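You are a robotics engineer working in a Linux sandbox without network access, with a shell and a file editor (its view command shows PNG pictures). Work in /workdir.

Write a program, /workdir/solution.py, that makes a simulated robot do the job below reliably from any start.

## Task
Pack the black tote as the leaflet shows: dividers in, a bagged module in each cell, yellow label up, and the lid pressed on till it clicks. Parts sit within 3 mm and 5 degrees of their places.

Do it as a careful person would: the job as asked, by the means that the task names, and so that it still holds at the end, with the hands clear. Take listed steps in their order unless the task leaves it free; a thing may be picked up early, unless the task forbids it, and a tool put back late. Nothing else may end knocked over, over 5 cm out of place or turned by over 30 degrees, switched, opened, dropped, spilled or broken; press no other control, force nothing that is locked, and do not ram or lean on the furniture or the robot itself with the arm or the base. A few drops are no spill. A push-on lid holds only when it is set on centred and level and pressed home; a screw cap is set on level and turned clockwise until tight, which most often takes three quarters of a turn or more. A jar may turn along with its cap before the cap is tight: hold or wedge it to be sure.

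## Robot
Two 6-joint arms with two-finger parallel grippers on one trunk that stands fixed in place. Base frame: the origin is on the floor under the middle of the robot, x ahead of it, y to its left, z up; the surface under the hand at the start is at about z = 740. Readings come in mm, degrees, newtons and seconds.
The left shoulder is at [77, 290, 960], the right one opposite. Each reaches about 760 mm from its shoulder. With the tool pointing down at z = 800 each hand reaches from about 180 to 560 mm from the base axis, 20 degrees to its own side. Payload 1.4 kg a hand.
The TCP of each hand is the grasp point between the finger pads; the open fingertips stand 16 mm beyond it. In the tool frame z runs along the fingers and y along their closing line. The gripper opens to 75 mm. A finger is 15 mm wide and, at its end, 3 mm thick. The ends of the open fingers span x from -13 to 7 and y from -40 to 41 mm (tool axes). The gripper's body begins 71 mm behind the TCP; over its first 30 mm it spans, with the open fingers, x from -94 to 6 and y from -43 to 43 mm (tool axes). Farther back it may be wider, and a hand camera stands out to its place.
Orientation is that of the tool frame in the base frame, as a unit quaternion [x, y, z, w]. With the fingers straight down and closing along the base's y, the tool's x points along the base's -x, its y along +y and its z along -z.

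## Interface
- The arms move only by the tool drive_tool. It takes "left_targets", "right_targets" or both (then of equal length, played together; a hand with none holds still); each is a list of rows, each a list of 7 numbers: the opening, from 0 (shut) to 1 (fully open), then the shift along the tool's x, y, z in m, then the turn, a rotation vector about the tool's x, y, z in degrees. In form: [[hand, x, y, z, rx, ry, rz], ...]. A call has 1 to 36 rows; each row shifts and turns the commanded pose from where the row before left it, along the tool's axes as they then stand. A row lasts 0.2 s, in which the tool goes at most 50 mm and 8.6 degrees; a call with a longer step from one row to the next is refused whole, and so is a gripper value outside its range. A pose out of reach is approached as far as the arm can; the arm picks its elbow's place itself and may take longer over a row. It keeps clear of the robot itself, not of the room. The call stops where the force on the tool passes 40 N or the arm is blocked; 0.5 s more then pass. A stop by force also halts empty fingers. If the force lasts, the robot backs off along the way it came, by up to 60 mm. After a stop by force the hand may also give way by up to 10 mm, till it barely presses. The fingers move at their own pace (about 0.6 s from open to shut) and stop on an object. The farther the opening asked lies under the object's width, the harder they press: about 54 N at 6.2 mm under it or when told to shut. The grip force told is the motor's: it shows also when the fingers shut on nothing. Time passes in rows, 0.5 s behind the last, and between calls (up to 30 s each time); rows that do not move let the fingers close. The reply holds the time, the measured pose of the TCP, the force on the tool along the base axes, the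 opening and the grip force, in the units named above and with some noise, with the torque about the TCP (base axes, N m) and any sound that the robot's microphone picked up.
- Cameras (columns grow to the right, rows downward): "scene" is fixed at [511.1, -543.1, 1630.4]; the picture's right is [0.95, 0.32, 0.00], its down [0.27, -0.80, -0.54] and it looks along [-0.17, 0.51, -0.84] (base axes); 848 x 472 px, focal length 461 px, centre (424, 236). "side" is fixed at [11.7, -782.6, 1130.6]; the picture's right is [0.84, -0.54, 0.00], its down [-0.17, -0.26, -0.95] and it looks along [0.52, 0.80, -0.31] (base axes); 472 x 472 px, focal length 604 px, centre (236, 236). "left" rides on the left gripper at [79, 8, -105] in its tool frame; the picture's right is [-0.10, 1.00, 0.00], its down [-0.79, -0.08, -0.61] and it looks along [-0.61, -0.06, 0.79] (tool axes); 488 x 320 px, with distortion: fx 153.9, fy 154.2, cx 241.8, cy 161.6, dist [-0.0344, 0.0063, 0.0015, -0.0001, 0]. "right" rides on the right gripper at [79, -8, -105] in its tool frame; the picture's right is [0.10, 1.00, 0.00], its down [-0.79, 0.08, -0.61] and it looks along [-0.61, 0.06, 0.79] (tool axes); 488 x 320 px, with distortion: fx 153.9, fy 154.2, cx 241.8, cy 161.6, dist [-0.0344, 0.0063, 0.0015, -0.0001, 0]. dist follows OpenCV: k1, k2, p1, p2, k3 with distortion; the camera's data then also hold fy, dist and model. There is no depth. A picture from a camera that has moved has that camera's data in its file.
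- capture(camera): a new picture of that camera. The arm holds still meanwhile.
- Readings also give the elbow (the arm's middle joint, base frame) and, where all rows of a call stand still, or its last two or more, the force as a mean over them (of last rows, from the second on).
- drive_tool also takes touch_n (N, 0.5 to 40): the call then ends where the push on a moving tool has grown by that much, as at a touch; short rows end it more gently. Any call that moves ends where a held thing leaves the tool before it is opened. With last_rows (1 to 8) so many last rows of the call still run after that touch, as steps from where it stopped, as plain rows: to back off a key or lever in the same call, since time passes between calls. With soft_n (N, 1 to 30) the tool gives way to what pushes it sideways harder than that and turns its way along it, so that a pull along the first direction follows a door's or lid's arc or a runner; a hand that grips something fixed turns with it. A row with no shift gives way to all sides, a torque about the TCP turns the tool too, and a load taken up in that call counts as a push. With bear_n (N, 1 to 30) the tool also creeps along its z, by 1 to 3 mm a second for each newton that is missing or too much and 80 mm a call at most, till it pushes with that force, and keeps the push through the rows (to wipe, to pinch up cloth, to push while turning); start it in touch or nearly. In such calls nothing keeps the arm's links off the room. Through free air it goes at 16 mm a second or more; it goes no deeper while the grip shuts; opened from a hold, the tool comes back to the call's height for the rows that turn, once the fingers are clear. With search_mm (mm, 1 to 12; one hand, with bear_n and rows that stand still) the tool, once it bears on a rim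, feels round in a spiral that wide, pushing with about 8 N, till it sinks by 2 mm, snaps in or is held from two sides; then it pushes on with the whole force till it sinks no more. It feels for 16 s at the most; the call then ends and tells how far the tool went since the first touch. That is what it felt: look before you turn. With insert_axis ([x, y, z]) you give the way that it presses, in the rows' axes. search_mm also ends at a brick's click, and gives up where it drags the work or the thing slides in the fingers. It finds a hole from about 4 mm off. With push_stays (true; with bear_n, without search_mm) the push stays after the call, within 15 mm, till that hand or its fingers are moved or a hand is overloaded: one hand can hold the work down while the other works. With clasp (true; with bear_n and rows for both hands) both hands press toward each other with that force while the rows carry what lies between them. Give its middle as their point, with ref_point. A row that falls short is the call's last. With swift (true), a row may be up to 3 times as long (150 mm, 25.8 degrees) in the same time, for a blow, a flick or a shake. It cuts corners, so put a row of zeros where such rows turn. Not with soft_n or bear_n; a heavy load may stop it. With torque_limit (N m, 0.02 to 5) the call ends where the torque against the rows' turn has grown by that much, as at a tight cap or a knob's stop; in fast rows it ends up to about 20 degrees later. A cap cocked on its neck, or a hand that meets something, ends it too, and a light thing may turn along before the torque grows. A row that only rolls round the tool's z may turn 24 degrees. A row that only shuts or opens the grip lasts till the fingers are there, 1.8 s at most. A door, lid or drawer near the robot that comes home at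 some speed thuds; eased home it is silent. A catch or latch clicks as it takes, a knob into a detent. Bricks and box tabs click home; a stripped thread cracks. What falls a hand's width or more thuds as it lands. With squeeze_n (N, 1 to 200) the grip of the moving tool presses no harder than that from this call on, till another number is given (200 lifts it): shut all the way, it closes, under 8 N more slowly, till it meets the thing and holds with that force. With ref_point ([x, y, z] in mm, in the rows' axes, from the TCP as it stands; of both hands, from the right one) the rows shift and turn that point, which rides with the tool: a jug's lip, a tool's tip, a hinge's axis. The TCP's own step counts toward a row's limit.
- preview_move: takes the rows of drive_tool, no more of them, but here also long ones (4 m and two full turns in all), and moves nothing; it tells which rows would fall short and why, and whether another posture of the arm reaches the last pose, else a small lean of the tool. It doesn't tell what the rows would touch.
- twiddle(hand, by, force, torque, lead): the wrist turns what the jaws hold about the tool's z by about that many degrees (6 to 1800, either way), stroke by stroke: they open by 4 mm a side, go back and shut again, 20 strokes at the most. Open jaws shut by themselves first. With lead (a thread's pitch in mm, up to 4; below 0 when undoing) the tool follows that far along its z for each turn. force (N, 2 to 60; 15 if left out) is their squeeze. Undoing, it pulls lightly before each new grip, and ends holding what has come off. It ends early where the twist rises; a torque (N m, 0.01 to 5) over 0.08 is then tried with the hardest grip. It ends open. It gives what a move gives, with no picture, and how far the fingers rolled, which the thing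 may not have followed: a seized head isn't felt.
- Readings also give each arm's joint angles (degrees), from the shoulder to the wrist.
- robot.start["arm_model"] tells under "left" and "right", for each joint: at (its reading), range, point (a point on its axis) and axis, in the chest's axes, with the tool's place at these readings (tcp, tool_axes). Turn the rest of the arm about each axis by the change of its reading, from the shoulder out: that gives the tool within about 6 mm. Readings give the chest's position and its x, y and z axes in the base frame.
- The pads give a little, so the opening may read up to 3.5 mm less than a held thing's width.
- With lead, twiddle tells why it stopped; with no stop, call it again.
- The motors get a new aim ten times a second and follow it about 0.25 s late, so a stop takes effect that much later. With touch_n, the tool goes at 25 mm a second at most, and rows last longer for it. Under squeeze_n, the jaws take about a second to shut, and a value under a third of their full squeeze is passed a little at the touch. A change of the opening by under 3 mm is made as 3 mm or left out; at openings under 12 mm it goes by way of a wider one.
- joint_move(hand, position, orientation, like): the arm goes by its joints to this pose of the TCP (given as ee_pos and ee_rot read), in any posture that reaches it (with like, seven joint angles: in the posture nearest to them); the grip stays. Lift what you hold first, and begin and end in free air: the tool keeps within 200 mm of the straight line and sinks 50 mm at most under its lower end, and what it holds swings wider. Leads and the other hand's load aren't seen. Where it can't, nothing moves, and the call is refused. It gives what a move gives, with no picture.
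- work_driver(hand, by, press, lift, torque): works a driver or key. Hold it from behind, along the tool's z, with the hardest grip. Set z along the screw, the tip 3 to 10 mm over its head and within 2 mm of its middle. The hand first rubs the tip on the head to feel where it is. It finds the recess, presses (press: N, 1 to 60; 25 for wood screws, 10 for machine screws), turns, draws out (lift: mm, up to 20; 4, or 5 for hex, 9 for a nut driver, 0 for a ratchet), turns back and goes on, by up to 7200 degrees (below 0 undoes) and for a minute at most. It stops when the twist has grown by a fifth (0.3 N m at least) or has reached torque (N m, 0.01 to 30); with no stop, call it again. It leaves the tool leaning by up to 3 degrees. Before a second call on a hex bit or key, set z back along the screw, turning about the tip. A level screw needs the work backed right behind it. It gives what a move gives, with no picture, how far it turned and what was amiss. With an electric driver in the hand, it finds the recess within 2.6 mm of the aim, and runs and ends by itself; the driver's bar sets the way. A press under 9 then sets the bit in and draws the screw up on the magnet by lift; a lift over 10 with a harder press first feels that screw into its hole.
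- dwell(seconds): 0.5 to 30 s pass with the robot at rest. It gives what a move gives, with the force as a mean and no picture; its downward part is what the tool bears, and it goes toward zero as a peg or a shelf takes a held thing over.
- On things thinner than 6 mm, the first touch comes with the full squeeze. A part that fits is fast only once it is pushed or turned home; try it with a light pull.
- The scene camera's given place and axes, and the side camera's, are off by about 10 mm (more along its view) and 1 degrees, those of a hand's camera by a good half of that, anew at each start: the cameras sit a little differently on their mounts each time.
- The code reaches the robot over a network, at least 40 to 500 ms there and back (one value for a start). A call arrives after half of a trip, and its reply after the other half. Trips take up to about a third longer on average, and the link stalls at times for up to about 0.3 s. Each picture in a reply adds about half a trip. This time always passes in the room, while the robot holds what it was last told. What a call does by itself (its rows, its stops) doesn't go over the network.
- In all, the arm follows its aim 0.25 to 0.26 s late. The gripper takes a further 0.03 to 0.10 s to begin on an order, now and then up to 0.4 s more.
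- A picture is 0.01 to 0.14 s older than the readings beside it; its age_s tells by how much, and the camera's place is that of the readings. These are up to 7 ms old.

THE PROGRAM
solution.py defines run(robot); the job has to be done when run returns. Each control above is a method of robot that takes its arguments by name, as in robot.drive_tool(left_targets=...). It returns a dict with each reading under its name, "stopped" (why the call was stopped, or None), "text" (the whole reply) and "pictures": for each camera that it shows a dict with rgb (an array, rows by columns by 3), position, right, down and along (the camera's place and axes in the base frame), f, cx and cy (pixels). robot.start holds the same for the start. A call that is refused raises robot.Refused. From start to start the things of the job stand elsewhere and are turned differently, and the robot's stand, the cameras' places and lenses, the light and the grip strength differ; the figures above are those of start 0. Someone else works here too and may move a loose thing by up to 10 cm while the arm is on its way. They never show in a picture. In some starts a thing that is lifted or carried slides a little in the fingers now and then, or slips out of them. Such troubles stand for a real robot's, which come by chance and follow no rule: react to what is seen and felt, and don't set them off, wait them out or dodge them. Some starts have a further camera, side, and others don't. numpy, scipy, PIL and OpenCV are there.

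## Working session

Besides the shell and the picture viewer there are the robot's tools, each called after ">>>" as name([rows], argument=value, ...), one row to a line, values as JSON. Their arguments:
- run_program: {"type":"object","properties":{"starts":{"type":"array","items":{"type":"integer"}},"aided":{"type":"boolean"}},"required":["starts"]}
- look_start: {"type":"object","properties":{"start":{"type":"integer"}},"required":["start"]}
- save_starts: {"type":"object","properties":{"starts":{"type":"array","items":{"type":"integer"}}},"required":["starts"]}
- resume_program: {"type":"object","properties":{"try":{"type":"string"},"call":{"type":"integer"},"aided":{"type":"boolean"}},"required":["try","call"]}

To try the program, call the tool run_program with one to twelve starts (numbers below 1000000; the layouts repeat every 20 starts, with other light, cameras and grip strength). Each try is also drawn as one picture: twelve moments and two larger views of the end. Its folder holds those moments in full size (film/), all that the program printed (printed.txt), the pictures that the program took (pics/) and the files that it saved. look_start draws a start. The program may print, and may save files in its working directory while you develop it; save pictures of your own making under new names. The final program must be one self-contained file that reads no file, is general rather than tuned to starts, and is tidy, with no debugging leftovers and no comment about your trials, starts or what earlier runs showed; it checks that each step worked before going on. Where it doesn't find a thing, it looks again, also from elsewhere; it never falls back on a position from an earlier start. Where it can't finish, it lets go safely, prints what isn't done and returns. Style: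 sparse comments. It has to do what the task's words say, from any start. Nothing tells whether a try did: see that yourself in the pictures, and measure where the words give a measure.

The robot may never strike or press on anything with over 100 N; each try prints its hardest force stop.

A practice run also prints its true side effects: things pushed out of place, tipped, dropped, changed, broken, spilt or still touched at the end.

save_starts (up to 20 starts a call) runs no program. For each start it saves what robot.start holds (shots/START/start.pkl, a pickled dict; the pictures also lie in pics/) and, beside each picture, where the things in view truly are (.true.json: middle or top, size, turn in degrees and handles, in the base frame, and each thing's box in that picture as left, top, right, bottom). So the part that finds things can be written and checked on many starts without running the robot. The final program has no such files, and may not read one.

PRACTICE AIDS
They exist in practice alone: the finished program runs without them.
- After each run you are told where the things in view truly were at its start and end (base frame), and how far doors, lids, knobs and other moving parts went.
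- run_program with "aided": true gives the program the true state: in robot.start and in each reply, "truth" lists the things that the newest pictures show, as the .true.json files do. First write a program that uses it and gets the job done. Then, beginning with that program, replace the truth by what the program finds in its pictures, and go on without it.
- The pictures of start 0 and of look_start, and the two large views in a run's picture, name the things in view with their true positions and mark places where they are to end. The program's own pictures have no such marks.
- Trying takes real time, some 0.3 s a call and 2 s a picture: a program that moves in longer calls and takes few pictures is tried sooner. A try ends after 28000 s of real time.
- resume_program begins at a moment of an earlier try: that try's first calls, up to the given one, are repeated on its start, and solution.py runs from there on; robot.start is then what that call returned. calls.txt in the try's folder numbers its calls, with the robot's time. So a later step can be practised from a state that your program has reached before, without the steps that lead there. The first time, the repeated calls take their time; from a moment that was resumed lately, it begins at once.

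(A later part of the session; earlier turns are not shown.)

```bash
cd /workdir && cat build.sh && wc -l src/*.py dev/*.py && ls runs | tail -20
```

```text
#!/bin/bash
cd /workdir; cat src/*.py > solution.py
if [ -n "$1" ]; then cat dev/rec.py "$@" >> solution.py; fi
python3 -c "import solution"
    75 src/a_head.py
    46 src/b_kinematics.py
    74 src/c_shapes.py
    45 src/c_things.py
   301 src/d_vision.py
   145 src/e_belief.py
   188 src/f_arm.py
   207 src/g_scene.py
   168 src/h_planning.py
   456 src/i_job.py
    50 dev/armfit.py
    75 dev/ba.py
    43 dev/base.py
    17 dev/bench.py
    11 dev/calls.py
    36 dev/campose.py
    20 dev/dead.py
    30 dev/drops.py
     5 dev/edit.py
    20 dev/err.py
    18 dev/events.py
    84 dev/fingerfit.py
    38 dev/geo.py
    34 dev/kin.py
    16 dev/lag.py
    62 dev/lib.py
    22 dev/m_collect.py
    42 dev/m_drop.py
    39 dev/m_elbow.py
    27 dev/m_explore.py
    19 dev/m_meddle.py
    24 dev/m_servo.py
    13 dev/m_try.py
    17 dev/mods.py
    37 dev/needs.py
    34 dev/reach.py
    78 dev/rec.py
    12 dev/rect.py
    16 dev/rel.py
    71 dev/replay.py
    15 dev/routes.py
    22 dev/selfc.py
    24 dev/shares.py
    15 dev/show.py
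    16 dev/slides.py
    25 dev/t_locate.py
    14 dev/t_watch.py
    14 dev/track.py
     8 dev/truth.py
    17 dev/view.py
    17 dev/wb.py
  2902 total
016_start41
016_start62
016_start83
017_start104
017_start17
017_start26
017_start34
018_start17
018_start26
018_start28
018_start29
019_start0
020_start168
020_start17
020_start28
020_start41
021_start0
021_start12
021_start26
021_start3
```

```bash
cd /workdir && cat src/a_head.py src/b_kinematics.py src/c_shapes.py src/c_things.py
```

```text
"""Packs the transit tote: short divider, three long dividers, eight bagged modules, lid."""
import collections
import contextlib
import functools
import itertools
import re

import cv2
import numpy as np
from scipy.spatial import ConvexHull
from scipy.spatial.transform import Rotation

TABLE = 740.0
SIDE = {'left': 1, 'right': -1}


# ---------------------------------------------------------------- poses (4 x 4, mm and degrees)

def pose(p=(0, 0, 0), rot=(0, 0, 0)):
    T = np.eye(4)
    T[:3, :3] = rot if np.ndim(rot) == 2 else Rotation.from_rotvec(rot, degrees=True).as_matrix()
    T[:3, 3] = p
    return T


def shift(x=0.0, y=0.0, z=0.0):
    return pose((x, y, z))


def turn(x=0.0, y=0.0, z=0.0):
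    return pose(rot=(x, y, z))


def inv(T):
    return pose(-T[:3, :3].T @ T[:3, 3], T[:3, :3].T)


def apply(T, points):
    return np.asarray(points, float) @ T[:3, :3].T + T[:3, 3]


def twist(T):
    """Shift and rotation vector of a pose, as six numbers."""
    return np.r_[T[:3, 3], Rotation.from_matrix(T[:3, :3]).as_rotvec(degrees=True)]


def lever(T):
    """Turns a small twist of a frame into that of one fixed at T in it."""
    back, arm = T[:3, :3].T, np.radians(np.cross(np.eye(3), T[:3, 3]).T)
    return np.block([[back, back @ arm], [0 * back, back]])


def yaw_of(T):
    return np.degrees(np.arctan2(T[1, 0], T[0, 0]))


def unit(v):
    return v / np.maximum(np.linalg.norm(v, axis=-1, keepdims=True), 1e-9)


def raised(T, z):
    return shift(z=z - T[2, 3]) @ T


def cheapest(option):
    return option[0]


DOWN = turn(y=180)



def camera_pose(picture):
    axes = np.array([picture['right'], picture['down'], picture['along']]).T
    return pose(picture['position'], Rotation.from_matrix(axes).as_matrix())


# ---------------------------------------------------------------- arm geometry

LOW = np.array([-148.0, -88, 31, -88, 2, -118])  # the elbow is kept from going straight
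HIGH = np.array([173.0, 118, 175, 88, 178, 118])
UPPER_ARM, FOREARM, BEND = 264.0, np.hypot(245, 60), np.degrees(np.arctan2(60, 245))


def forward(side, q):
    """The tool's pose at these joint angles, and its twist for one degree of each joint."""
    points = np.array([[60, 0, 960], [80, 0, 960], [80, 0, 1224], [325, 0, 1284], [325, 0, 1210], [325, 0, 1210.0]])
    points[:, 1] = 300 * side
    axes = np.array([[0, 0, -side], [0, 1, 0], [0, 1, 0], [0, 1, 0], [side, 0, 0], [0, 0, side]], float)
    chain = np.eye(4)
    for j, angle in enumerate(q - np.array([0, 0, 90, 90, 90, 0])):
        step = shift(*points[j]) @ turn(*axes[j] * angle) @ shift(*-points[j])
        points[j], axes[j] = apply(chain, points[j]), chain[:3, :3] @ axes[j]
        chain = chain @ step
    T = chain @ shift(281, 300 * side, 1043.7) @ DOWN
    moves = np.radians(np.cross(axes, T[:3, 3] - points))
    return T, np.hstack([moves @ T[:3, :3], axes @ T[:3, :3]]).T


def inverse(side, T):
    """Joint angles for one or many poses. Beyond the arm's length the elbow's angle goes on falling."""
    x, y, z = T[..., :3, 0], T[..., :3, 1], T[..., :3, 2]
    wrist = T[..., :3, 3] - 44 * x - 166.3 * z - [60, 300 * side, 960]
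    heading = np.arctan2(wrist[..., 1], wrist[..., 0])
    out = np.stack([np.cos(heading), np.sin(heading), 0 * heading], -1)
    tilt = np.arctan2((z * out).sum(-1), -z[..., 2])
    u = (wrist * out).sum(-1) - 20 - 74 * np.sin(tilt)
    w = wrist[..., 2] + 74 * np.cos(tilt)
    cosine = (u * u + w * w - UPPER_ARM ** 2 - FOREARM ** 2) / (2 * UPPER_ARM * FOREARM)
    elbow = np.arccos(np.clip(cosine, -1, 1))
    shoulder = np.arctan2(u, w) - np.arctan2(FOREARM * np.sin(elbow), UPPER_ARM + FOREARM * np.cos(elbow))
    axis = out * np.cos(tilt)[..., None] + np.sin(tilt)[..., None] * [0, 0, 1]
    q = np.degrees(np.stack([-side * heading, shoulder, elbow - np.maximum(cosine - 1, 0), np.pi - tilt - shoulder - elbow,
                             side * np.arcsin(np.cross(out, z)[..., 2]),
                             side * np.arctan2(-(y * axis).sum(-1), -(x * axis).sum(-1))], -1))
    return q + [0, 0, BEND, -BEND, 90, 0]


def leeway_of(q):
    """Degrees left to the nearest joint limit."""
    return np.minimum(q - LOW, HIGH - q).min(-1)

# ---------------------------------------------------------------- shapes

class Solid:
    """A convex body of one colour. Its outline is fitted to pictures unless it is only in the way."""

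    def __init__(self, points, colour, outline=True, opaque=True):
        hull = ConvexHull(points)
        self.colour, self.outline, self.opaque = colour, outline, opaque
        self.points = hull.points[hull.vertices]
        self.middle = self.points.mean(0)
        self.radius = np.linalg.norm(self.points - self.middle, axis=1).max()
        self.planes, face = np.unique(hull.equations.round(5) + 0.0, axis=0, return_inverse=True)
        face = face.ravel()
        edges = [(*np.delete(corners, k), face[i], face[j])
                 for i, corners in enumerate(hull.simplices)
                 for k, j in enumerate(hull.neighbors[i]) if face[i] < face[j]]
        edges = np.array(edges)
        self.ends, self.faces = hull.points[edges[:, :2]], edges[:, 2:]

    def silhouette(self, eye):
        front = self.planes[:, :3] @ eye + self.planes[:, 3] > 0
        return self.ends[front[self.faces[:, 0]] != front[self.faces[:, 1]]]

    def facing(self, eye):
        """Whether a flat solid on a body's face is seen from outside, and not edge on."""
        axis = np.ptp(self.points, axis=0).argmin()
        return unit(eye - self.middle)[axis] * np.sign(self.middle[axis]) > 0.25

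    def cone(self, eye):
        """A ray can meet it only if it gets this far toward its middle."""
        clear = np.sum((self.middle - eye) ** 2) - self.radius ** 2
        return np.sqrt(clear) if clear > 0 else -np.inf

    def depth(self, eye, rays):
        """How far along each ray it is entered; infinite where it is missed."""
        gap = self.planes[:, :3] @ eye + self.planes[:, 3]
        rate = rays @ self.planes[:, :3].T
        t = -gap / np.where(np.abs(rate) < 1e-9, 1e-9, rate)
        near = np.where(rate < 0, t, -np.inf).max(1)
        far = np.where(rate >= 0, t, np.inf).min(1)
        return np.where((near < far) & (far > 0), np.maximum(near, 0), np.inf)

    def distance(self, points):
        return (points @ self.planes[:, :3].T + self.planes[:, 3]).max(-1)


def corners(xs, ys, zs):
    xs, ys, zs = [(-v, v) if np.isscalar(v) else v for v in (xs, ys, zs)]
    return np.array(list(itertools.product(xs, ys, zs)), float)


def box(xs, ys, zs, colour, **options):
    return Solid(corners(xs, ys, zs), colour, **options)


def rounded_box(x, y, zs, radius, colour, **options):
    angles = np.radians([0, 30, 60, 90])
    return Solid(np.vstack([corners(x - radius * (1 - np.cos(a)), y - radius * (1 - np.sin(a)), zs) for a in angles]), colour, **options)


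class Thing:
    """Solids at a place in the room, or in the frame of a parent: a holder, the tote or a hand."""

    def __init__(self, name='', solids=(), parent=None, place=np.eye(4), leeway=(1, 1, 0, 0, 0, 0.6)):
        self.name, self.solids, self.parent, self.place = name, solids, parent, place
        self.leeway = np.array(leeway, float)

    @property
    def T(self):
        return self.place if self.parent is None else self.parent.T @ self.place

    def nudge(self, step):
        self.place = self.place @ pose(step[:3], step[3:])


def moved(solids, T):
    return [Solid(apply(T, s.points), s.colour, s.outline, s.opaque) for s in solids]


def card(length):
    points = np.vstack([corners(length / 2, 1.5, (22, 52)), corners(length / 2 - 3.5, 1.5, (0,))])
    return [Solid(points, 'card'), box(length / 2, 1.5, (51.99, 52.05), 'card top')]


def bagged_module(radius=4.3):
    cut = 0.29 * radius
    insets = [*itertools.permutations((0, radius, radius)), *itertools.permutations((cut, cut, radius))]
    points = np.vstack([corners(39 - a, 10.5 - b, (c, 58 - c)) for a, b, c in set(insets)])
    labels = [box(21.9, 5.35, (57.99, 58.05), 'label')] + [box(22, (10.49 * s, 10.55 * s), (38.8, 51.4), 'label') for s in (1, -1)]
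    return [Solid(points, 'bag')] + labels


@functools.lru_cache(64)
def finger_pair(gap):
    # z, thickness, back edge's x, inner face's y
    sections = [(16, 2.6, -3.2, 0), (4.6, 5.3, -13, -0.2), (-8.8, 7.4, -25.4, 0.5), (-42.8, 21.3, -57.5, 3), (-64, 27, -75, 3)]
    solids = []
    for side in (1, -1):
        rings = [corners((back, 6.7), side * (gap / 2 + np.array([inner, thick])), (z,)) for z, thick, back, inner in sections]
        solids += [Solid(np.vstack(pair), 'finger', outline=k < 3) for k, pair in enumerate(zip(rings, rings[1:]))]
    return solids


# Origins lie in the middle of the underside, with x along the length.
FLOOR, CARD_TOP, RIB_TOP, RIM = TABLE + np.array([7, 59, 62, 71])
TOTE = ([rounded_box(92.3, 63.3, (18, 70.6), 3.8, 'black', opaque=False), box(42.4, (63.49, 63.55), (33, 49), 'label')]
        + [box((89.5 * s, 92.2 * s), 60.5, (3, 70.5), 'black', outline=False) for s in (1, -1)]
        + [box(89.5, (60.5 * s, 63.2 * s), (3, 70.5), 'black', outline=False) for s in (1, -1)]
        + [box(89.5, 60.5, (3, 6.5), 'black', outline=False)])
NEST = [box(108.2, 79, (0, 3), 'grey')]
LID = [box(96, 67, (0, 12), 'blue'), box(30, 6, (12, 37), 'blue', outline=False)]
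CARD_HOLDER = [box(70, 74, (0, 6), 'grey')] + [box((36 * s, 50 * s), 62, (6, 22), 'grey', outline=False) for s in (1, -1)]
BAG_HOLDER = [box(101, 101, (0, 5), 'black')] + [box(95, (y - 14, y + 14), (5, 15), 'black', outline=False) for y in (-81, -27, 27, 81)]
MODULE = bagged_module()
PALM = [box((-94, 9), 52, (-105, -62), 'finger'), box((-80, -8), 36, (-200, -100), 'finger')]
CAMERA = [box((62, 98), 26, (-125, -88), 'finger')]
SURROUNDINGS = [box(900, 900, (-100, 0), ''), box(500, (-700, -510), (0, 900), ''),
                Solid(np.vstack([corners((110, 400), 330, (0,)), corners((205, 400), 330, (265,))]), '')]
```

```bash
cd /workdir && cat src/d_vision.py src/e_belief.py
```

```text
# ---------------------------------------------------------------- pictures

NOISE = 60 * np.eye(3)


def ramp(x, low, high):
    return np.clip((x - low) / (high - low), 0, 1)


def white_balance(picture):
    """Gains that make the gripper's housing grey, from a picture in which it faces away from the green mat."""
    neutral = picture['rgb'][-35:, 225:262].mean((0, 1)) + 4
    return np.float32(neutral[1] / neutral)


def colour_maps(rgb, gains):
    """How much each pixel looks like each material, from 0 to 1."""
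    smooth = (cv2.GaussianBlur(rgb, (0, 0), 0.6) + 4) * gains
    r, g, b = np.moveaxis(smooth, 2, 0)
    red, blue = np.log(r / g), np.log(b / g)
    mat = ramp(-red, 0.25, 0.55) * ramp(-blue, -0.25, -0.12)
    light = smooth.mean(2) / (np.median(g[mat > 0.9]) if (mat > 0.9).sum() > 500 else 90.0)
    yellow = ramp(-blue, 0.55, 0.8) * ramp(red, -0.2, -0.05) * ramp(-red, -0.5, -0.35) * ramp(light, 0.5, 0.8)
    pink = ramp(red, 0.12, 0.3) * ramp(red + blue, 0.0, 0.2) * ramp(-red, -1.1, -0.85)
    card = ramp(red - blue, 0.08, 0.28) * ramp(-blue, 0.03, 0.14) * ramp(-red - blue, -0.15, -0.03) * (1 - yellow)
    plain = ramp(-np.abs(red), -0.34, -0.1) * ramp(-np.abs(blue), -0.32, -0.14) * (1 - card)
    by_label = cv2.dilate(yellow, np.ones((7, 7)))
    return {
        'black': plain * ramp(-light, -1.6, -1.2),
        'grey': plain * ramp(light, 0.85, 1.15),
        'finger': ramp(-np.abs(red + 0.06), -0.45, -0.2) * ramp(-np.abs(blue), -0.3, -0.12) * ramp(-light, -1.7, -0.8) * (1 - card),
        'blue': ramp(blue, 0.17, 0.4) * ramp(-red, 0.0, 0.15),
        'card': card * (1 - by_label),
        'bag': np.minimum(1, pink + yellow + card * by_label),
        'card top': card * (1 - by_label) * ramp(np.log(light), -0.9, 0.5),
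        'label': ramp(red, -0.1, 0.05) * ramp(-blue, -0.05, 0.5),
    }


class View:
    """The newest picture of a hand's camera; it holds till that arm moves."""

    def __init__(self, picture, camera):
        self.camera = camera
        self.focal = np.array([picture['f'], picture.get('fy', picture['f'])], float)
        self.centre = np.array([picture['cx'], picture['cy']], float)
        self.dist = np.array(picture.get('dist', np.zeros(5)), float)
        self.rgb = picture['rgb'].astype(np.float32)
        self.size = np.array(self.rgb.shape[1::-1])
        self.maps = colour_maps(self.rgb, camera.parent.gains)
        self.hidden = {}

    @property
    def T(self):
        return self.camera.T

    def kept(self):
        """Makes the picture hold after its arm has moved on."""
        self.camera, self.hidden[True] = Thing(place=self.T), self.hidden[False]
        return self

    def pixels(self, local):
        xy = local[..., :2] / np.maximum(local[..., 2:], 1e-3)
        x, y = xy[..., 0], xy[..., 1]
        k1, k2, p1, p2, k3 = self.dist
        r2 = np.minimum(x * x + y * y, 6.0)
        radial = 1 + r2 * (k1 + r2 * (k2 + r2 * k3))
        bent = np.stack([x * radial + 2 * p1 * np.clip(x * y, -3, 3) + p2 * r2 * (1 + 2 * x * x / (x * x + y * y + 1e-9)),
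                         y * radial + 2 * p2 * np.clip(x * y, -3, 3) + p1 * r2 * (1 + 2 * y * y / (x * x + y * y + 1e-9))], -1)
        return bent * self.focal + self.centre - 0.5

    def slopes(self, local):
        return np.stack([self.pixels(local + 0.01 * axis) - self.pixels(local) for axis in np.eye(3)], -1) * 100

    def project(self, points):
        return self.pixels(apply(inv(self.T), points))

    def rays(self, uv):
        local = np.ones(uv.shape[:-1] + (3,))
        local[..., :2] = (uv - self.centre) / self.focal
        for _ in range(4):
            local[..., :2] += (uv - self.pixels(local)) / self.focal
        return unit(local) @ self.T[:3, :3].T

    def on_plane(self, uv, z):
        rays, eye = self.rays(np.asarray(uv, float)), self.T[:3, 3]
        return eye + rays * ((z - eye[2]) / np.minimum(rays[..., 2:], -1e-3))

    def sample(self, image, uv, outside=0.0):
        flat = uv.reshape(-1, 2).astype(np.float32)
        rows = -(-len(flat) // 1000) + 1
        grid = np.resize(flat if len(flat) else np.zeros((1, 2), np.float32), (rows, 1000, 2))
        values = cv2.remap(image, grid, None, cv2.INTER_LINEAR, borderValue=(outside,) * 3)
        return values.reshape(rows * 1000, -1)[:len(flat)].reshape(uv.shape[:-1] + image.shape[2:])

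    def covered(self, uv, thing=None):
        return self.sample(self.hidden[thing is not None and thing.parent is self.camera.parent], uv, 1.0) > 0.05

    def hide(self, solids, T, margin, in_hand=False):
        """Leaves out what these solids cover: for things in the room and, if asked, for those in the hand."""
        mask = np.zeros(self.rgb.shape[:2], np.uint8)
        for solid in solids:
            local = apply(inv(self.T) @ T, solid.ends)
            local = np.linspace(local[:, 0], local[:, 1], 6).reshape(-1, 3)
            uv = self.pixels(local[local[:, 2] > 5]).clip(-3000, 3000)
            if len(uv) > 2:
                cv2.fillConvexPoly(mask, cv2.convexHull(uv.round().astype(np.int32)), 1)
        disc = cv2.getStructuringElement(cv2.MORPH_ELLIPSE, (2 * margin + 1,) * 2)
        for key in {False, in_hand}:
            self.hidden[key] = np.maximum(self.hidden[key], cv2.dilate(mask, disc))

    def cast(self, uv, things):
        """The colour and the distance of what the model shows at these pixels."""
        rays, colours = self.rays(uv), np.full(len(uv), '', object)
        nearest = np.full(len(uv), np.inf)
        for thing in things:
            back = inv(thing.T)
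            eye, local = apply(back, self.T[:3, 3]), rays @ back[:3, :3].T
            for solid in thing.solids:
                near = np.flatnonzero(local @ (solid.middle - eye) > solid.cone(eye))
                if solid.opaque and len(near):
                    depth = solid.depth(eye, local[near])
                    colours[near[depth < nearest[near]]] = solid.colour
                    nearest[near] = np.minimum(nearest[near], depth)
        return colours, nearest


def outline(view, thing, things, spacing=3.0):
    """Points on the thing's visible outline, with outward normals in the picture."""
    eye, to_camera = apply(inv(thing.T), view.T[:3, 3]), inv(view.T) @ thing.T
    points, normals, colours = [np.zeros((0, 3))], [np.zeros((0, 2))], []
    for solid in thing.solids:
        if not solid.outline or solid.colour == 'label' and not solid.facing(eye):
            continue
        for a, b in solid.silhouette(eye):
            line = np.linspace(a, b, 24)
            local = apply(to_camera, line)
            uv = view.pixels(local)
            seen = (local[:, 2] > 10) & (np.abs(uv - view.size / 2) < view.size / 2 + 30).all(1)
            run = np.r_[0, np.cumsum(np.linalg.norm(np.diff(uv, axis=0), axis=1) * (seen[1:] & seen[:-1]))]
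            if run[-1] < spacing:
                continue
            count = int(run[-1] / spacing)
            share = np.interp((np.arange(count) + 0.5) * run[-1] / count, run, np.linspace(0, 1, 24))
            p = a + share[:, None] * (b - a)
            uv = view.pixels(apply(to_camera, p))
            along = unit(view.pixels(apply(to_camera, p + unit(b - a) * 0.1)) - uv)
            normal = along[:, ::-1] * [1, -1]
            inward = view.pixels(apply(to_camera, p + unit(solid.middle - p) * 0.1)) - uv
            points.append(p)
            normals.append(normal * -np.sign((normal * inward).sum(1, keepdims=True)))
            colours += [solid.colour] * count
    points, normals, colours = np.vstack(points), np.vstack(normals), np.array(colours, object)
    local = apply(to_camera, points)
    uv = view.pixels(local)
    keep = ~view.covered(uv + 3 * normals, thing) & ~view.covered(uv - 2 * normals, thing)
    points, normals, colours, uv = points[keep], normals[keep], colours[keep], uv[keep]
    distance = np.linalg.norm(local[keep], axis=1)
    _, inner = view.cast(uv - 0.3 * normals, things)
    beside, outer = view.cast(uv + 1.5 * normals, things)
    beyond, _ = view.cast(uv + 3.5 * normals, things)
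    alike = np.array([a.startswith(own) or b.startswith(own) for a, b, own in zip(beside, beyond, colours)], bool)
    keep = (inner > distance - 6) & (outer > distance - 4) & ~alike
    return points[keep], normals[keep], colours[keep]


def find_edges(view, thing, uv, normals, colours, reach):
    """Where along each normal the colour ends (pixels), and how clearly."""
    steps = np.arange(-reach - 3, reach + 3.1, 0.5)
    along = normals[:, ::-1] * [1, -1]
    grid = (uv[:, None, None] + steps[None, :, None, None] * normals[:, None, None]
            + np.array([-1.0, 0.0, 1.0])[None, None, :, None] * along[:, None, None])
    member = np.zeros(grid.shape[:2])
    for colour in set(colours):
        member[colours == colour] = view.sample(view.maps[colour], grid[colours == colour]).mean(2)
    n = len(steps) - 12
    inner = sum(member[:, k:k + n] for k in (2, 3, 4)) / 3
    outer = sum(member[:, k:k + n] for k in (8, 9, 10)) / 3
    blocked = view.covered(grid[:, :, 1], thing)
    score = (inner - outer) * ~(blocked[:, 2:2 + n] | blocked[:, 10:10 + n])
    best = np.argmax(score * (1 - 0.4 * (steps[6:-6] / reach) ** 2), 1)
    rows = np.arange(len(uv))
    window = view.sample(view.rgb, grid).mean(2)[rows[:, None], best[:, None] + np.arange(13)]
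    inside, outside = window[:, 1:3].mean(1), window[:, 10:12].mean(1)
    # the mix of channels that tells the two sides apart best, however each is shaded
    noise = NOISE + 0.06 * (inside[:, :, None] * inside[:, None] + outside[:, :, None] * outside[:, None])
    axis = np.linalg.solve(noise, (outside - inside)[..., None])[..., 0]
    rise = np.maximum(np.diff((window * axis[:, None]).sum(2), axis=1), 0)
    rise = np.maximum(rise - 0.35 * rise.max(1, keepdims=True), 0) + 1e-9
    fine = rise @ (np.arange(12) - 5.5) / rise.sum(1) / 2
    return steps[6 + best] + fine, ramp(score[rows, best], 0.2, 0.5)


def contrast(view, uv, normals, colours):
    """For each point of many guessed outlines, how much more of its colour lies inside than outside."""
    score = np.zeros(uv.shape[:-1], np.float32)
    for colour in set(colours):
        own = colours == colour
        for across, sign in ((-1, 1), (-0.5, 1), (0.5, -1), (1, -1)):
            score[:, own] += sign / 2 * view.sample(view.maps[colour], uv[:, own] + across * normals[own])
    return score


def best_shift(views, thing, things, shifts, spread):
    """The shift, along the room's axes, that best lays the thing's outline on the ends of its colours."""
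    score, count = np.zeros(len(shifts)), 0
    for view in views:
        points, normals, colours = outline(view, thing, things, 4.0)
        points = apply(thing.T, points)
        normals = normals * np.maximum(1.5, spread * view.focal[0] / np.linalg.norm(points - view.T[:3, 3], axis=1))[:, None]
        score, count = score + contrast(view, view.project(points + shifts[:, None]), normals, colours).sum(1), count + len(points)
    best = np.argmax(score - 1e-3 * np.linalg.norm(shifts, axis=1))
    return score[best] / (count + 5), shifts[best]


def patches(view, colour, z, radius, known, count):
    """Places at height z with a patch of this colour and size that no known thing accounts for."""
    cell = radius / 8
    grid = np.stack(np.meshgrid(np.arange(120, 760, cell), np.arange(-640, 640, cell), [z], indexing='ij'), -1)[:, :, 0]
    uv = view.project(grid)
    value = view.sample(view.maps[colour], uv) * ~view.covered(uv)
    lit = value > 0.2
    value[lit] *= view.cast(uv[lit], known)[0] == ''
    score = cv2.GaussianBlur(value, (0, 0), 5) - cv2.GaussianBlur(value, (0, 0), 12)
    peaks = np.argwhere((score == cv2.dilate(score, np.ones((11, 11)))) & (score > 0.05))
    return [grid[i, j] for i, j in sorted(peaks, key=lambda peak: -score[tuple(peak)])[:count]]


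def unexplained(view, colour, things):
    """How much each pixel speaks for a further thing of this colour, or for its label, and how far off the known things are."""
    shape = view.rgb.shape[:2]
    colours, depth = view.cast(np.indices(shape, float)[::-1].reshape(2, -1).T, things)
    own = [solid.colour for thing in things if thing.solids[0].colour == colour for solid in thing.solids]
    known = cv2.dilate(np.isin(colours, own).reshape(shape).astype(np.uint8), np.ones((3, 3)))
    gains = [np.minimum(2 * member - 1, 1 - 0.9 * known) * (1 - view.hidden[False])
             for member in (view.maps[colour], view.maps[colour] * view.maps['label'])]
    return np.float32(np.dstack([*gains, np.minimum(depth, 2000).reshape(shape)]))


def skin(solid, count):
    """Points all over the box round a solid, with normals as long as the area that each stands for."""
    size, points, normals = np.ptp(solid.points, axis=0), [], []
    spacing, inset = np.sqrt(size.prod() / size.min() / count), np.minimum(1.5, size / 2)
    for axis, sign in itertools.product(range(3), (1, -1)):
        ticks = [np.linspace(-half, half, int(2 * half / spacing) + 2) for half in size / 2 - inset]
        ticks[axis] = [sign * size[axis] / 2]
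        if solid.colour != 'label' or axis == size.argmin() and sign * solid.middle[axis] > 0:
            face = corners(*ticks) + solid.points.min(0) + size / 2
            points += list(face)
            normals += [sign * np.eye(3)[axis] * size.prod() / size[axis] / len(face)] * len(face)
    return np.array(points), np.array(normals)


def stray_poses(views, thing, things, spot, span):
    """Poses near a spot in which a thing covers what the views show of its colour and no known thing accounts for."""
    body, random = thing.solids[0], np.random.default_rng(0)
    maps = [unexplained(view, body.colour, things) for view in views]
    skins = [skin(body, 25)] + [skin(solid, 4) for solid in thing.solids if solid.colour == 'label']
    points, normals = map(np.vstack, zip(*skins))
    labelled, middle = np.arange(len(points)) >= len(skins[0][0]), skins[0][0].mean(0)

    def evidence(world, facing=None):
        total = 0
        for view, image in zip(views, maps):
            rays, (gain, label, depth) = view.T[:3, 3] - world, np.moveaxis(view.sample(image, view.project(world)), -1, 0)
            distance, weight = np.linalg.norm(rays, axis=-1), 1
            if facing is not None:
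                gain, weight = np.where(labelled, 3 * label, gain), np.maximum((facing * rays).sum(-1), 0) / distance ** 3
            height = world[..., 2] - TABLE
            total += weight * (np.where(distance < depth + 3, gain, -0.1 * (depth > 0)) - (height < -2) - 0.004 * height)
        return total

    across = np.arange(-span, span, 6)
    cells = corners(spot[0] + across, spot[1] + across, np.arange(TABLE + 2, RIM + 40, 6))
    cells = cells[np.argsort(-evidence(cells))[:int(body.radius ** 2 / 6)]]
    rests = Rotation.create_group('O')
    for _ in range(4):
        middles = random.choice(cells, 2500)
        turns = Rotation.from_rotvec(random.uniform(0, 90, (2500, 1)) * [0, 0, 1], degrees=True) * rests[random.integers(24, size=2500)]
        for spread in np.geomspace(14, 1, 16):
            axes = turns.as_matrix().transpose(0, 2, 1)
            best = np.argsort(-evidence(middles[:, None] + (points - middle) @ axes, normals @ axes).sum(1))[:int(2 * spread) + 2]
            picks = np.resize(best, 400)
            steps = random.normal(0, spread, (400, 6)) * random.random((400, 6)) ** 2 * (np.arange(400) >= len(best))[:, None]
            middles, turns = middles[picks] + steps[:, :3], Rotation.from_rotvec(2 * steps[:, 3:], degrees=True) * turns[picks]
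        for flip in np.eye(4), turn(x=180):
            yield pose(middles[0], turns[0].as_matrix()) @ flip @ shift(*-middle)


def overlap(view, thing, things, colour):
    """The share of the thing's visible area of this colour that the picture bears out, and that area (pixels)."""
    uv = view.project(apply(thing.T, np.vstack([solid.points for solid in thing.solids])))
    low, high = np.clip(uv.min(0), 0, view.size), np.clip(uv.max(0), 0, view.size)
    step = max(1.0, np.sqrt(np.prod(high - low) / 4000))
    uv = np.mgrid[low[0]:high[0]:step, low[1]:high[1]:step].reshape(2, -1).T
    uv = uv[~view.covered(uv, thing)]
    colours, depth = view.cast(uv, [thing])
    uv, depth = uv[colours == colour], depth[colours == colour]
    uv = uv[view.cast(uv, things)[1] > depth - 0.01]
    return view.sample(view.maps[colour], uv).sum() / max(len(uv), 1), len(uv) * step ** 2


# ---------------------------------------------------------------- estimation

class Belief:
    """One covariance over all that is estimated: six numbers for each member, along its own axes."""

    def __init__(self):
        self.members, self.cov = [], np.zeros((0, 0))

    def columns(self, *members):
        return np.concatenate([6 * self.members.index(member) + np.arange(6) for member in members])

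    def add(self, member, sigma):
        if member not in self.members:
            self.members.append(member)
            self.cov = np.pad(self.cov, (0, 6))
        self.fade(member, 0.0, sigma)

    def drop(self, member):
        own = self.columns(member)
        self.cov = np.delete(np.delete(self.cov, own, 0), own, 1)
        self.members.remove(member)

    def fade(self, member, kept, sigma):
        own = self.columns(member)
        self.cov[own] *= kept
        self.cov[:, own] *= kept
        self.cov[own, own] += np.square(sigma)

    def save(self):
        return list(self.members), [member.place for member in self.members], self.cov.copy()

    def restore(self, saved):
        self.members, self.cov = list(saved[0]), saved[2].copy()
        for member, place in zip(*saved[:2]):
            member.place = place

    def spread(self, thing):
        """The thing's twist along its own axes for each estimated number."""
        rates = np.zeros((6, len(self.cov)))
        if isinstance(thing, Arm):
            from_shoulder = lever(inv(thing.shoulder.place) @ thing.T)
            rates[:, self.columns(thing.sag, thing.offsets, thing.shoulder)] = np.hstack([np.eye(6), thing.jacobian, from_shoulder])
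        elif thing is not None:
            rates = lever(thing.place) @ self.spread(thing.parent)
            if thing in self.members:
                rates[:, self.columns(thing)] = np.eye(6)
        return rates

    def motion(self, view, thing, points):
        """Where a thing's points lie before a camera, and how they move with each estimated number."""
        to_camera = inv(view.T) @ thing.T
        local = apply(to_camera, points)
        rates = lever(inv(to_camera)) @ self.spread(thing) - self.spread(view.camera)
        return local, rates[:3] + np.radians(np.cross(local[:, None], np.eye(3))) @ rates[3:]

    def misses(self, view, thing, points, normals, target):
        """Pixels from an outline to the edges, and their rates for each estimated number."""
        to_camera = inv(view.T) @ thing.T
        local = apply(to_camera, points)
        slope = (normals[:, None] @ view.slopes(local))[:, 0]
        rates = lever(inv(to_camera)) @ self.spread(thing) - self.spread(view.camera)
        return ((target - view.pixels(local)) * normals).sum(1), np.hstack([slope, np.radians(np.cross(local, slope))]) @ rates

    def align(self, view, things, step=3.5):
        """Where the picture is too unsure for the edge fit, tries out the three ways in which it is most so."""
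        outlines = [outline(view, thing, things, 5.0) for thing in things]
        moves = [self.motion(view, thing, marks[0]) for thing, marks in zip(things, outlines)]
        local, rates, _, normals, colours = map(np.concatenate, (*zip(*moves), *zip(*outlines)))
        if len(local) < 20:
            return
        values, vectors = np.linalg.eigh(self.cov)
        root = vectors * np.sqrt(np.maximum(values, 0))
        _, pixels, ways = np.linalg.svd((view.slopes(local) @ rates).reshape(-1, len(root)) @ root, full_matrices=False)
        pixels, ways = pixels[:3] / np.sqrt(len(local)), root @ ways[:3].T
        if pixels[0] < step:
            return
        counts = np.minimum(3.2 * pixels / step, [15, 10, 5]).astype(int)
        guesses = corners(*[np.arange(-n, n + 1) * max(step / size, 3.2 / (n + 1)) for n, size in zip(counts, pixels)])
        score = []
        for some in np.array_split(guesses, len(guesses) // 500 + 1):
            uv = view.pixels(local + np.moveaxis(rates @ ways @ some.T, 2, 0))
            score.extend((contrast(view, uv, 5 * normals, colours) * ~view.covered(uv)).mean(1) - 0.004 * (some ** 2).sum(1))
        trust = (counts > 0) / (1 + (0.7 * step / pixels) ** 2)
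        log('align', pixels, guesses[np.argmax(score)], max(score), len(local))  # dev
        self.nudge(ways @ (trust * guesses[np.argmax(score)]))
        self.cov = self.cov - ways * trust @ ways.T

    def nudge(self, step):
        for member, own in zip(self.members, step.reshape(-1, 6)):
            member.nudge(own)

    def fit(self, pairs, things):
        """Corrects all members till, for each pair of a view and a thing, the outline lies on the picture's edges.

        Gives for each thing, and for each view of the room, how many points of outline were met and how many are in view.
        """
        saved, one = self.save(), np.eye(len(self.cov))
        step, normal, reaches, tally = np.zeros(len(one)), 0 * one, {}, {}
        for _ in range(7):
            marks = {}
            for pair in pairs:
                view, thing = pair
                points, normals, colours = outline(view, thing, things)
                if len(points) < 4:
                    tally.pop(pair, None)
                    continue
                uv = view.project(apply(thing.T, points))
                if pair in reaches:
                    reaches[pair] = max(2, int(0.65 * reaches[pair]))
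                else:
                    rates = self.misses(view, thing, points, normals, uv)[1]
                    reaches[pair] = int(np.clip(3 + 2.5 * np.sqrt((rates @ self.cov * rates).sum(1).mean()), 3, 22))
                # the models are true to some tenths of a millimetre, which shows close to the camera
                blur = np.hypot(0.45, 0.25 * view.focal[0] / np.linalg.norm(apply(thing.T, points) - view.T[:3, 3], axis=1))
                offset, weight = find_edges(view, thing, uv, normals, colours, max(reaches[pair], int(3 * blur.mean())))
                marks[pair] = points, normals, uv + offset[:, None] * normals, weight, blur, (colours != 'card top') | (weight > 0.3)
            for tightness in (0.5, 0.25, 0.15):
                normal, pull = 0 * one, np.zeros(len(one))
                for pair, (points, normals, target, weight, blur, counted) in marks.items():
                    miss, rates = self.misses(*pair, points, normals, target)
                    scale = np.maximum(blur, tightness * reaches[pair])
                    trust = weight / (1 + (miss / scale) ** 2) ** 2 / (4 * scale * blur) / (1 + weight.sum() / 80)
                    normal += rates.T @ (rates * trust[:, None])
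                    pull += rates.T @ (trust * miss)
                    tally[pair] = int(((weight > 0.3) & (np.abs(miss) < 2.4 * blur)).sum()), int(counted.sum())
                step = self.cov @ np.linalg.solve(one + normal @ self.cov, pull + normal @ step)
                self.restore(saved)
                self.nudge(step)
            pairs = list(marks)
            if all(reaches[pair] == 2 for pair in pairs):
                break
        self.cov = np.linalg.solve(one + self.cov @ normal, self.cov)
        self.cov = (self.cov + self.cov.T) / 2
        found = collections.defaultdict(lambda: np.zeros(2, int))
        for (view, thing), counts in tally.items():
            found[thing] += counts
            if not isinstance(thing.parent, Arm):
                found[view] += counts
        return found


def share(found):
    return found[0] / max(found[1], 12)
```

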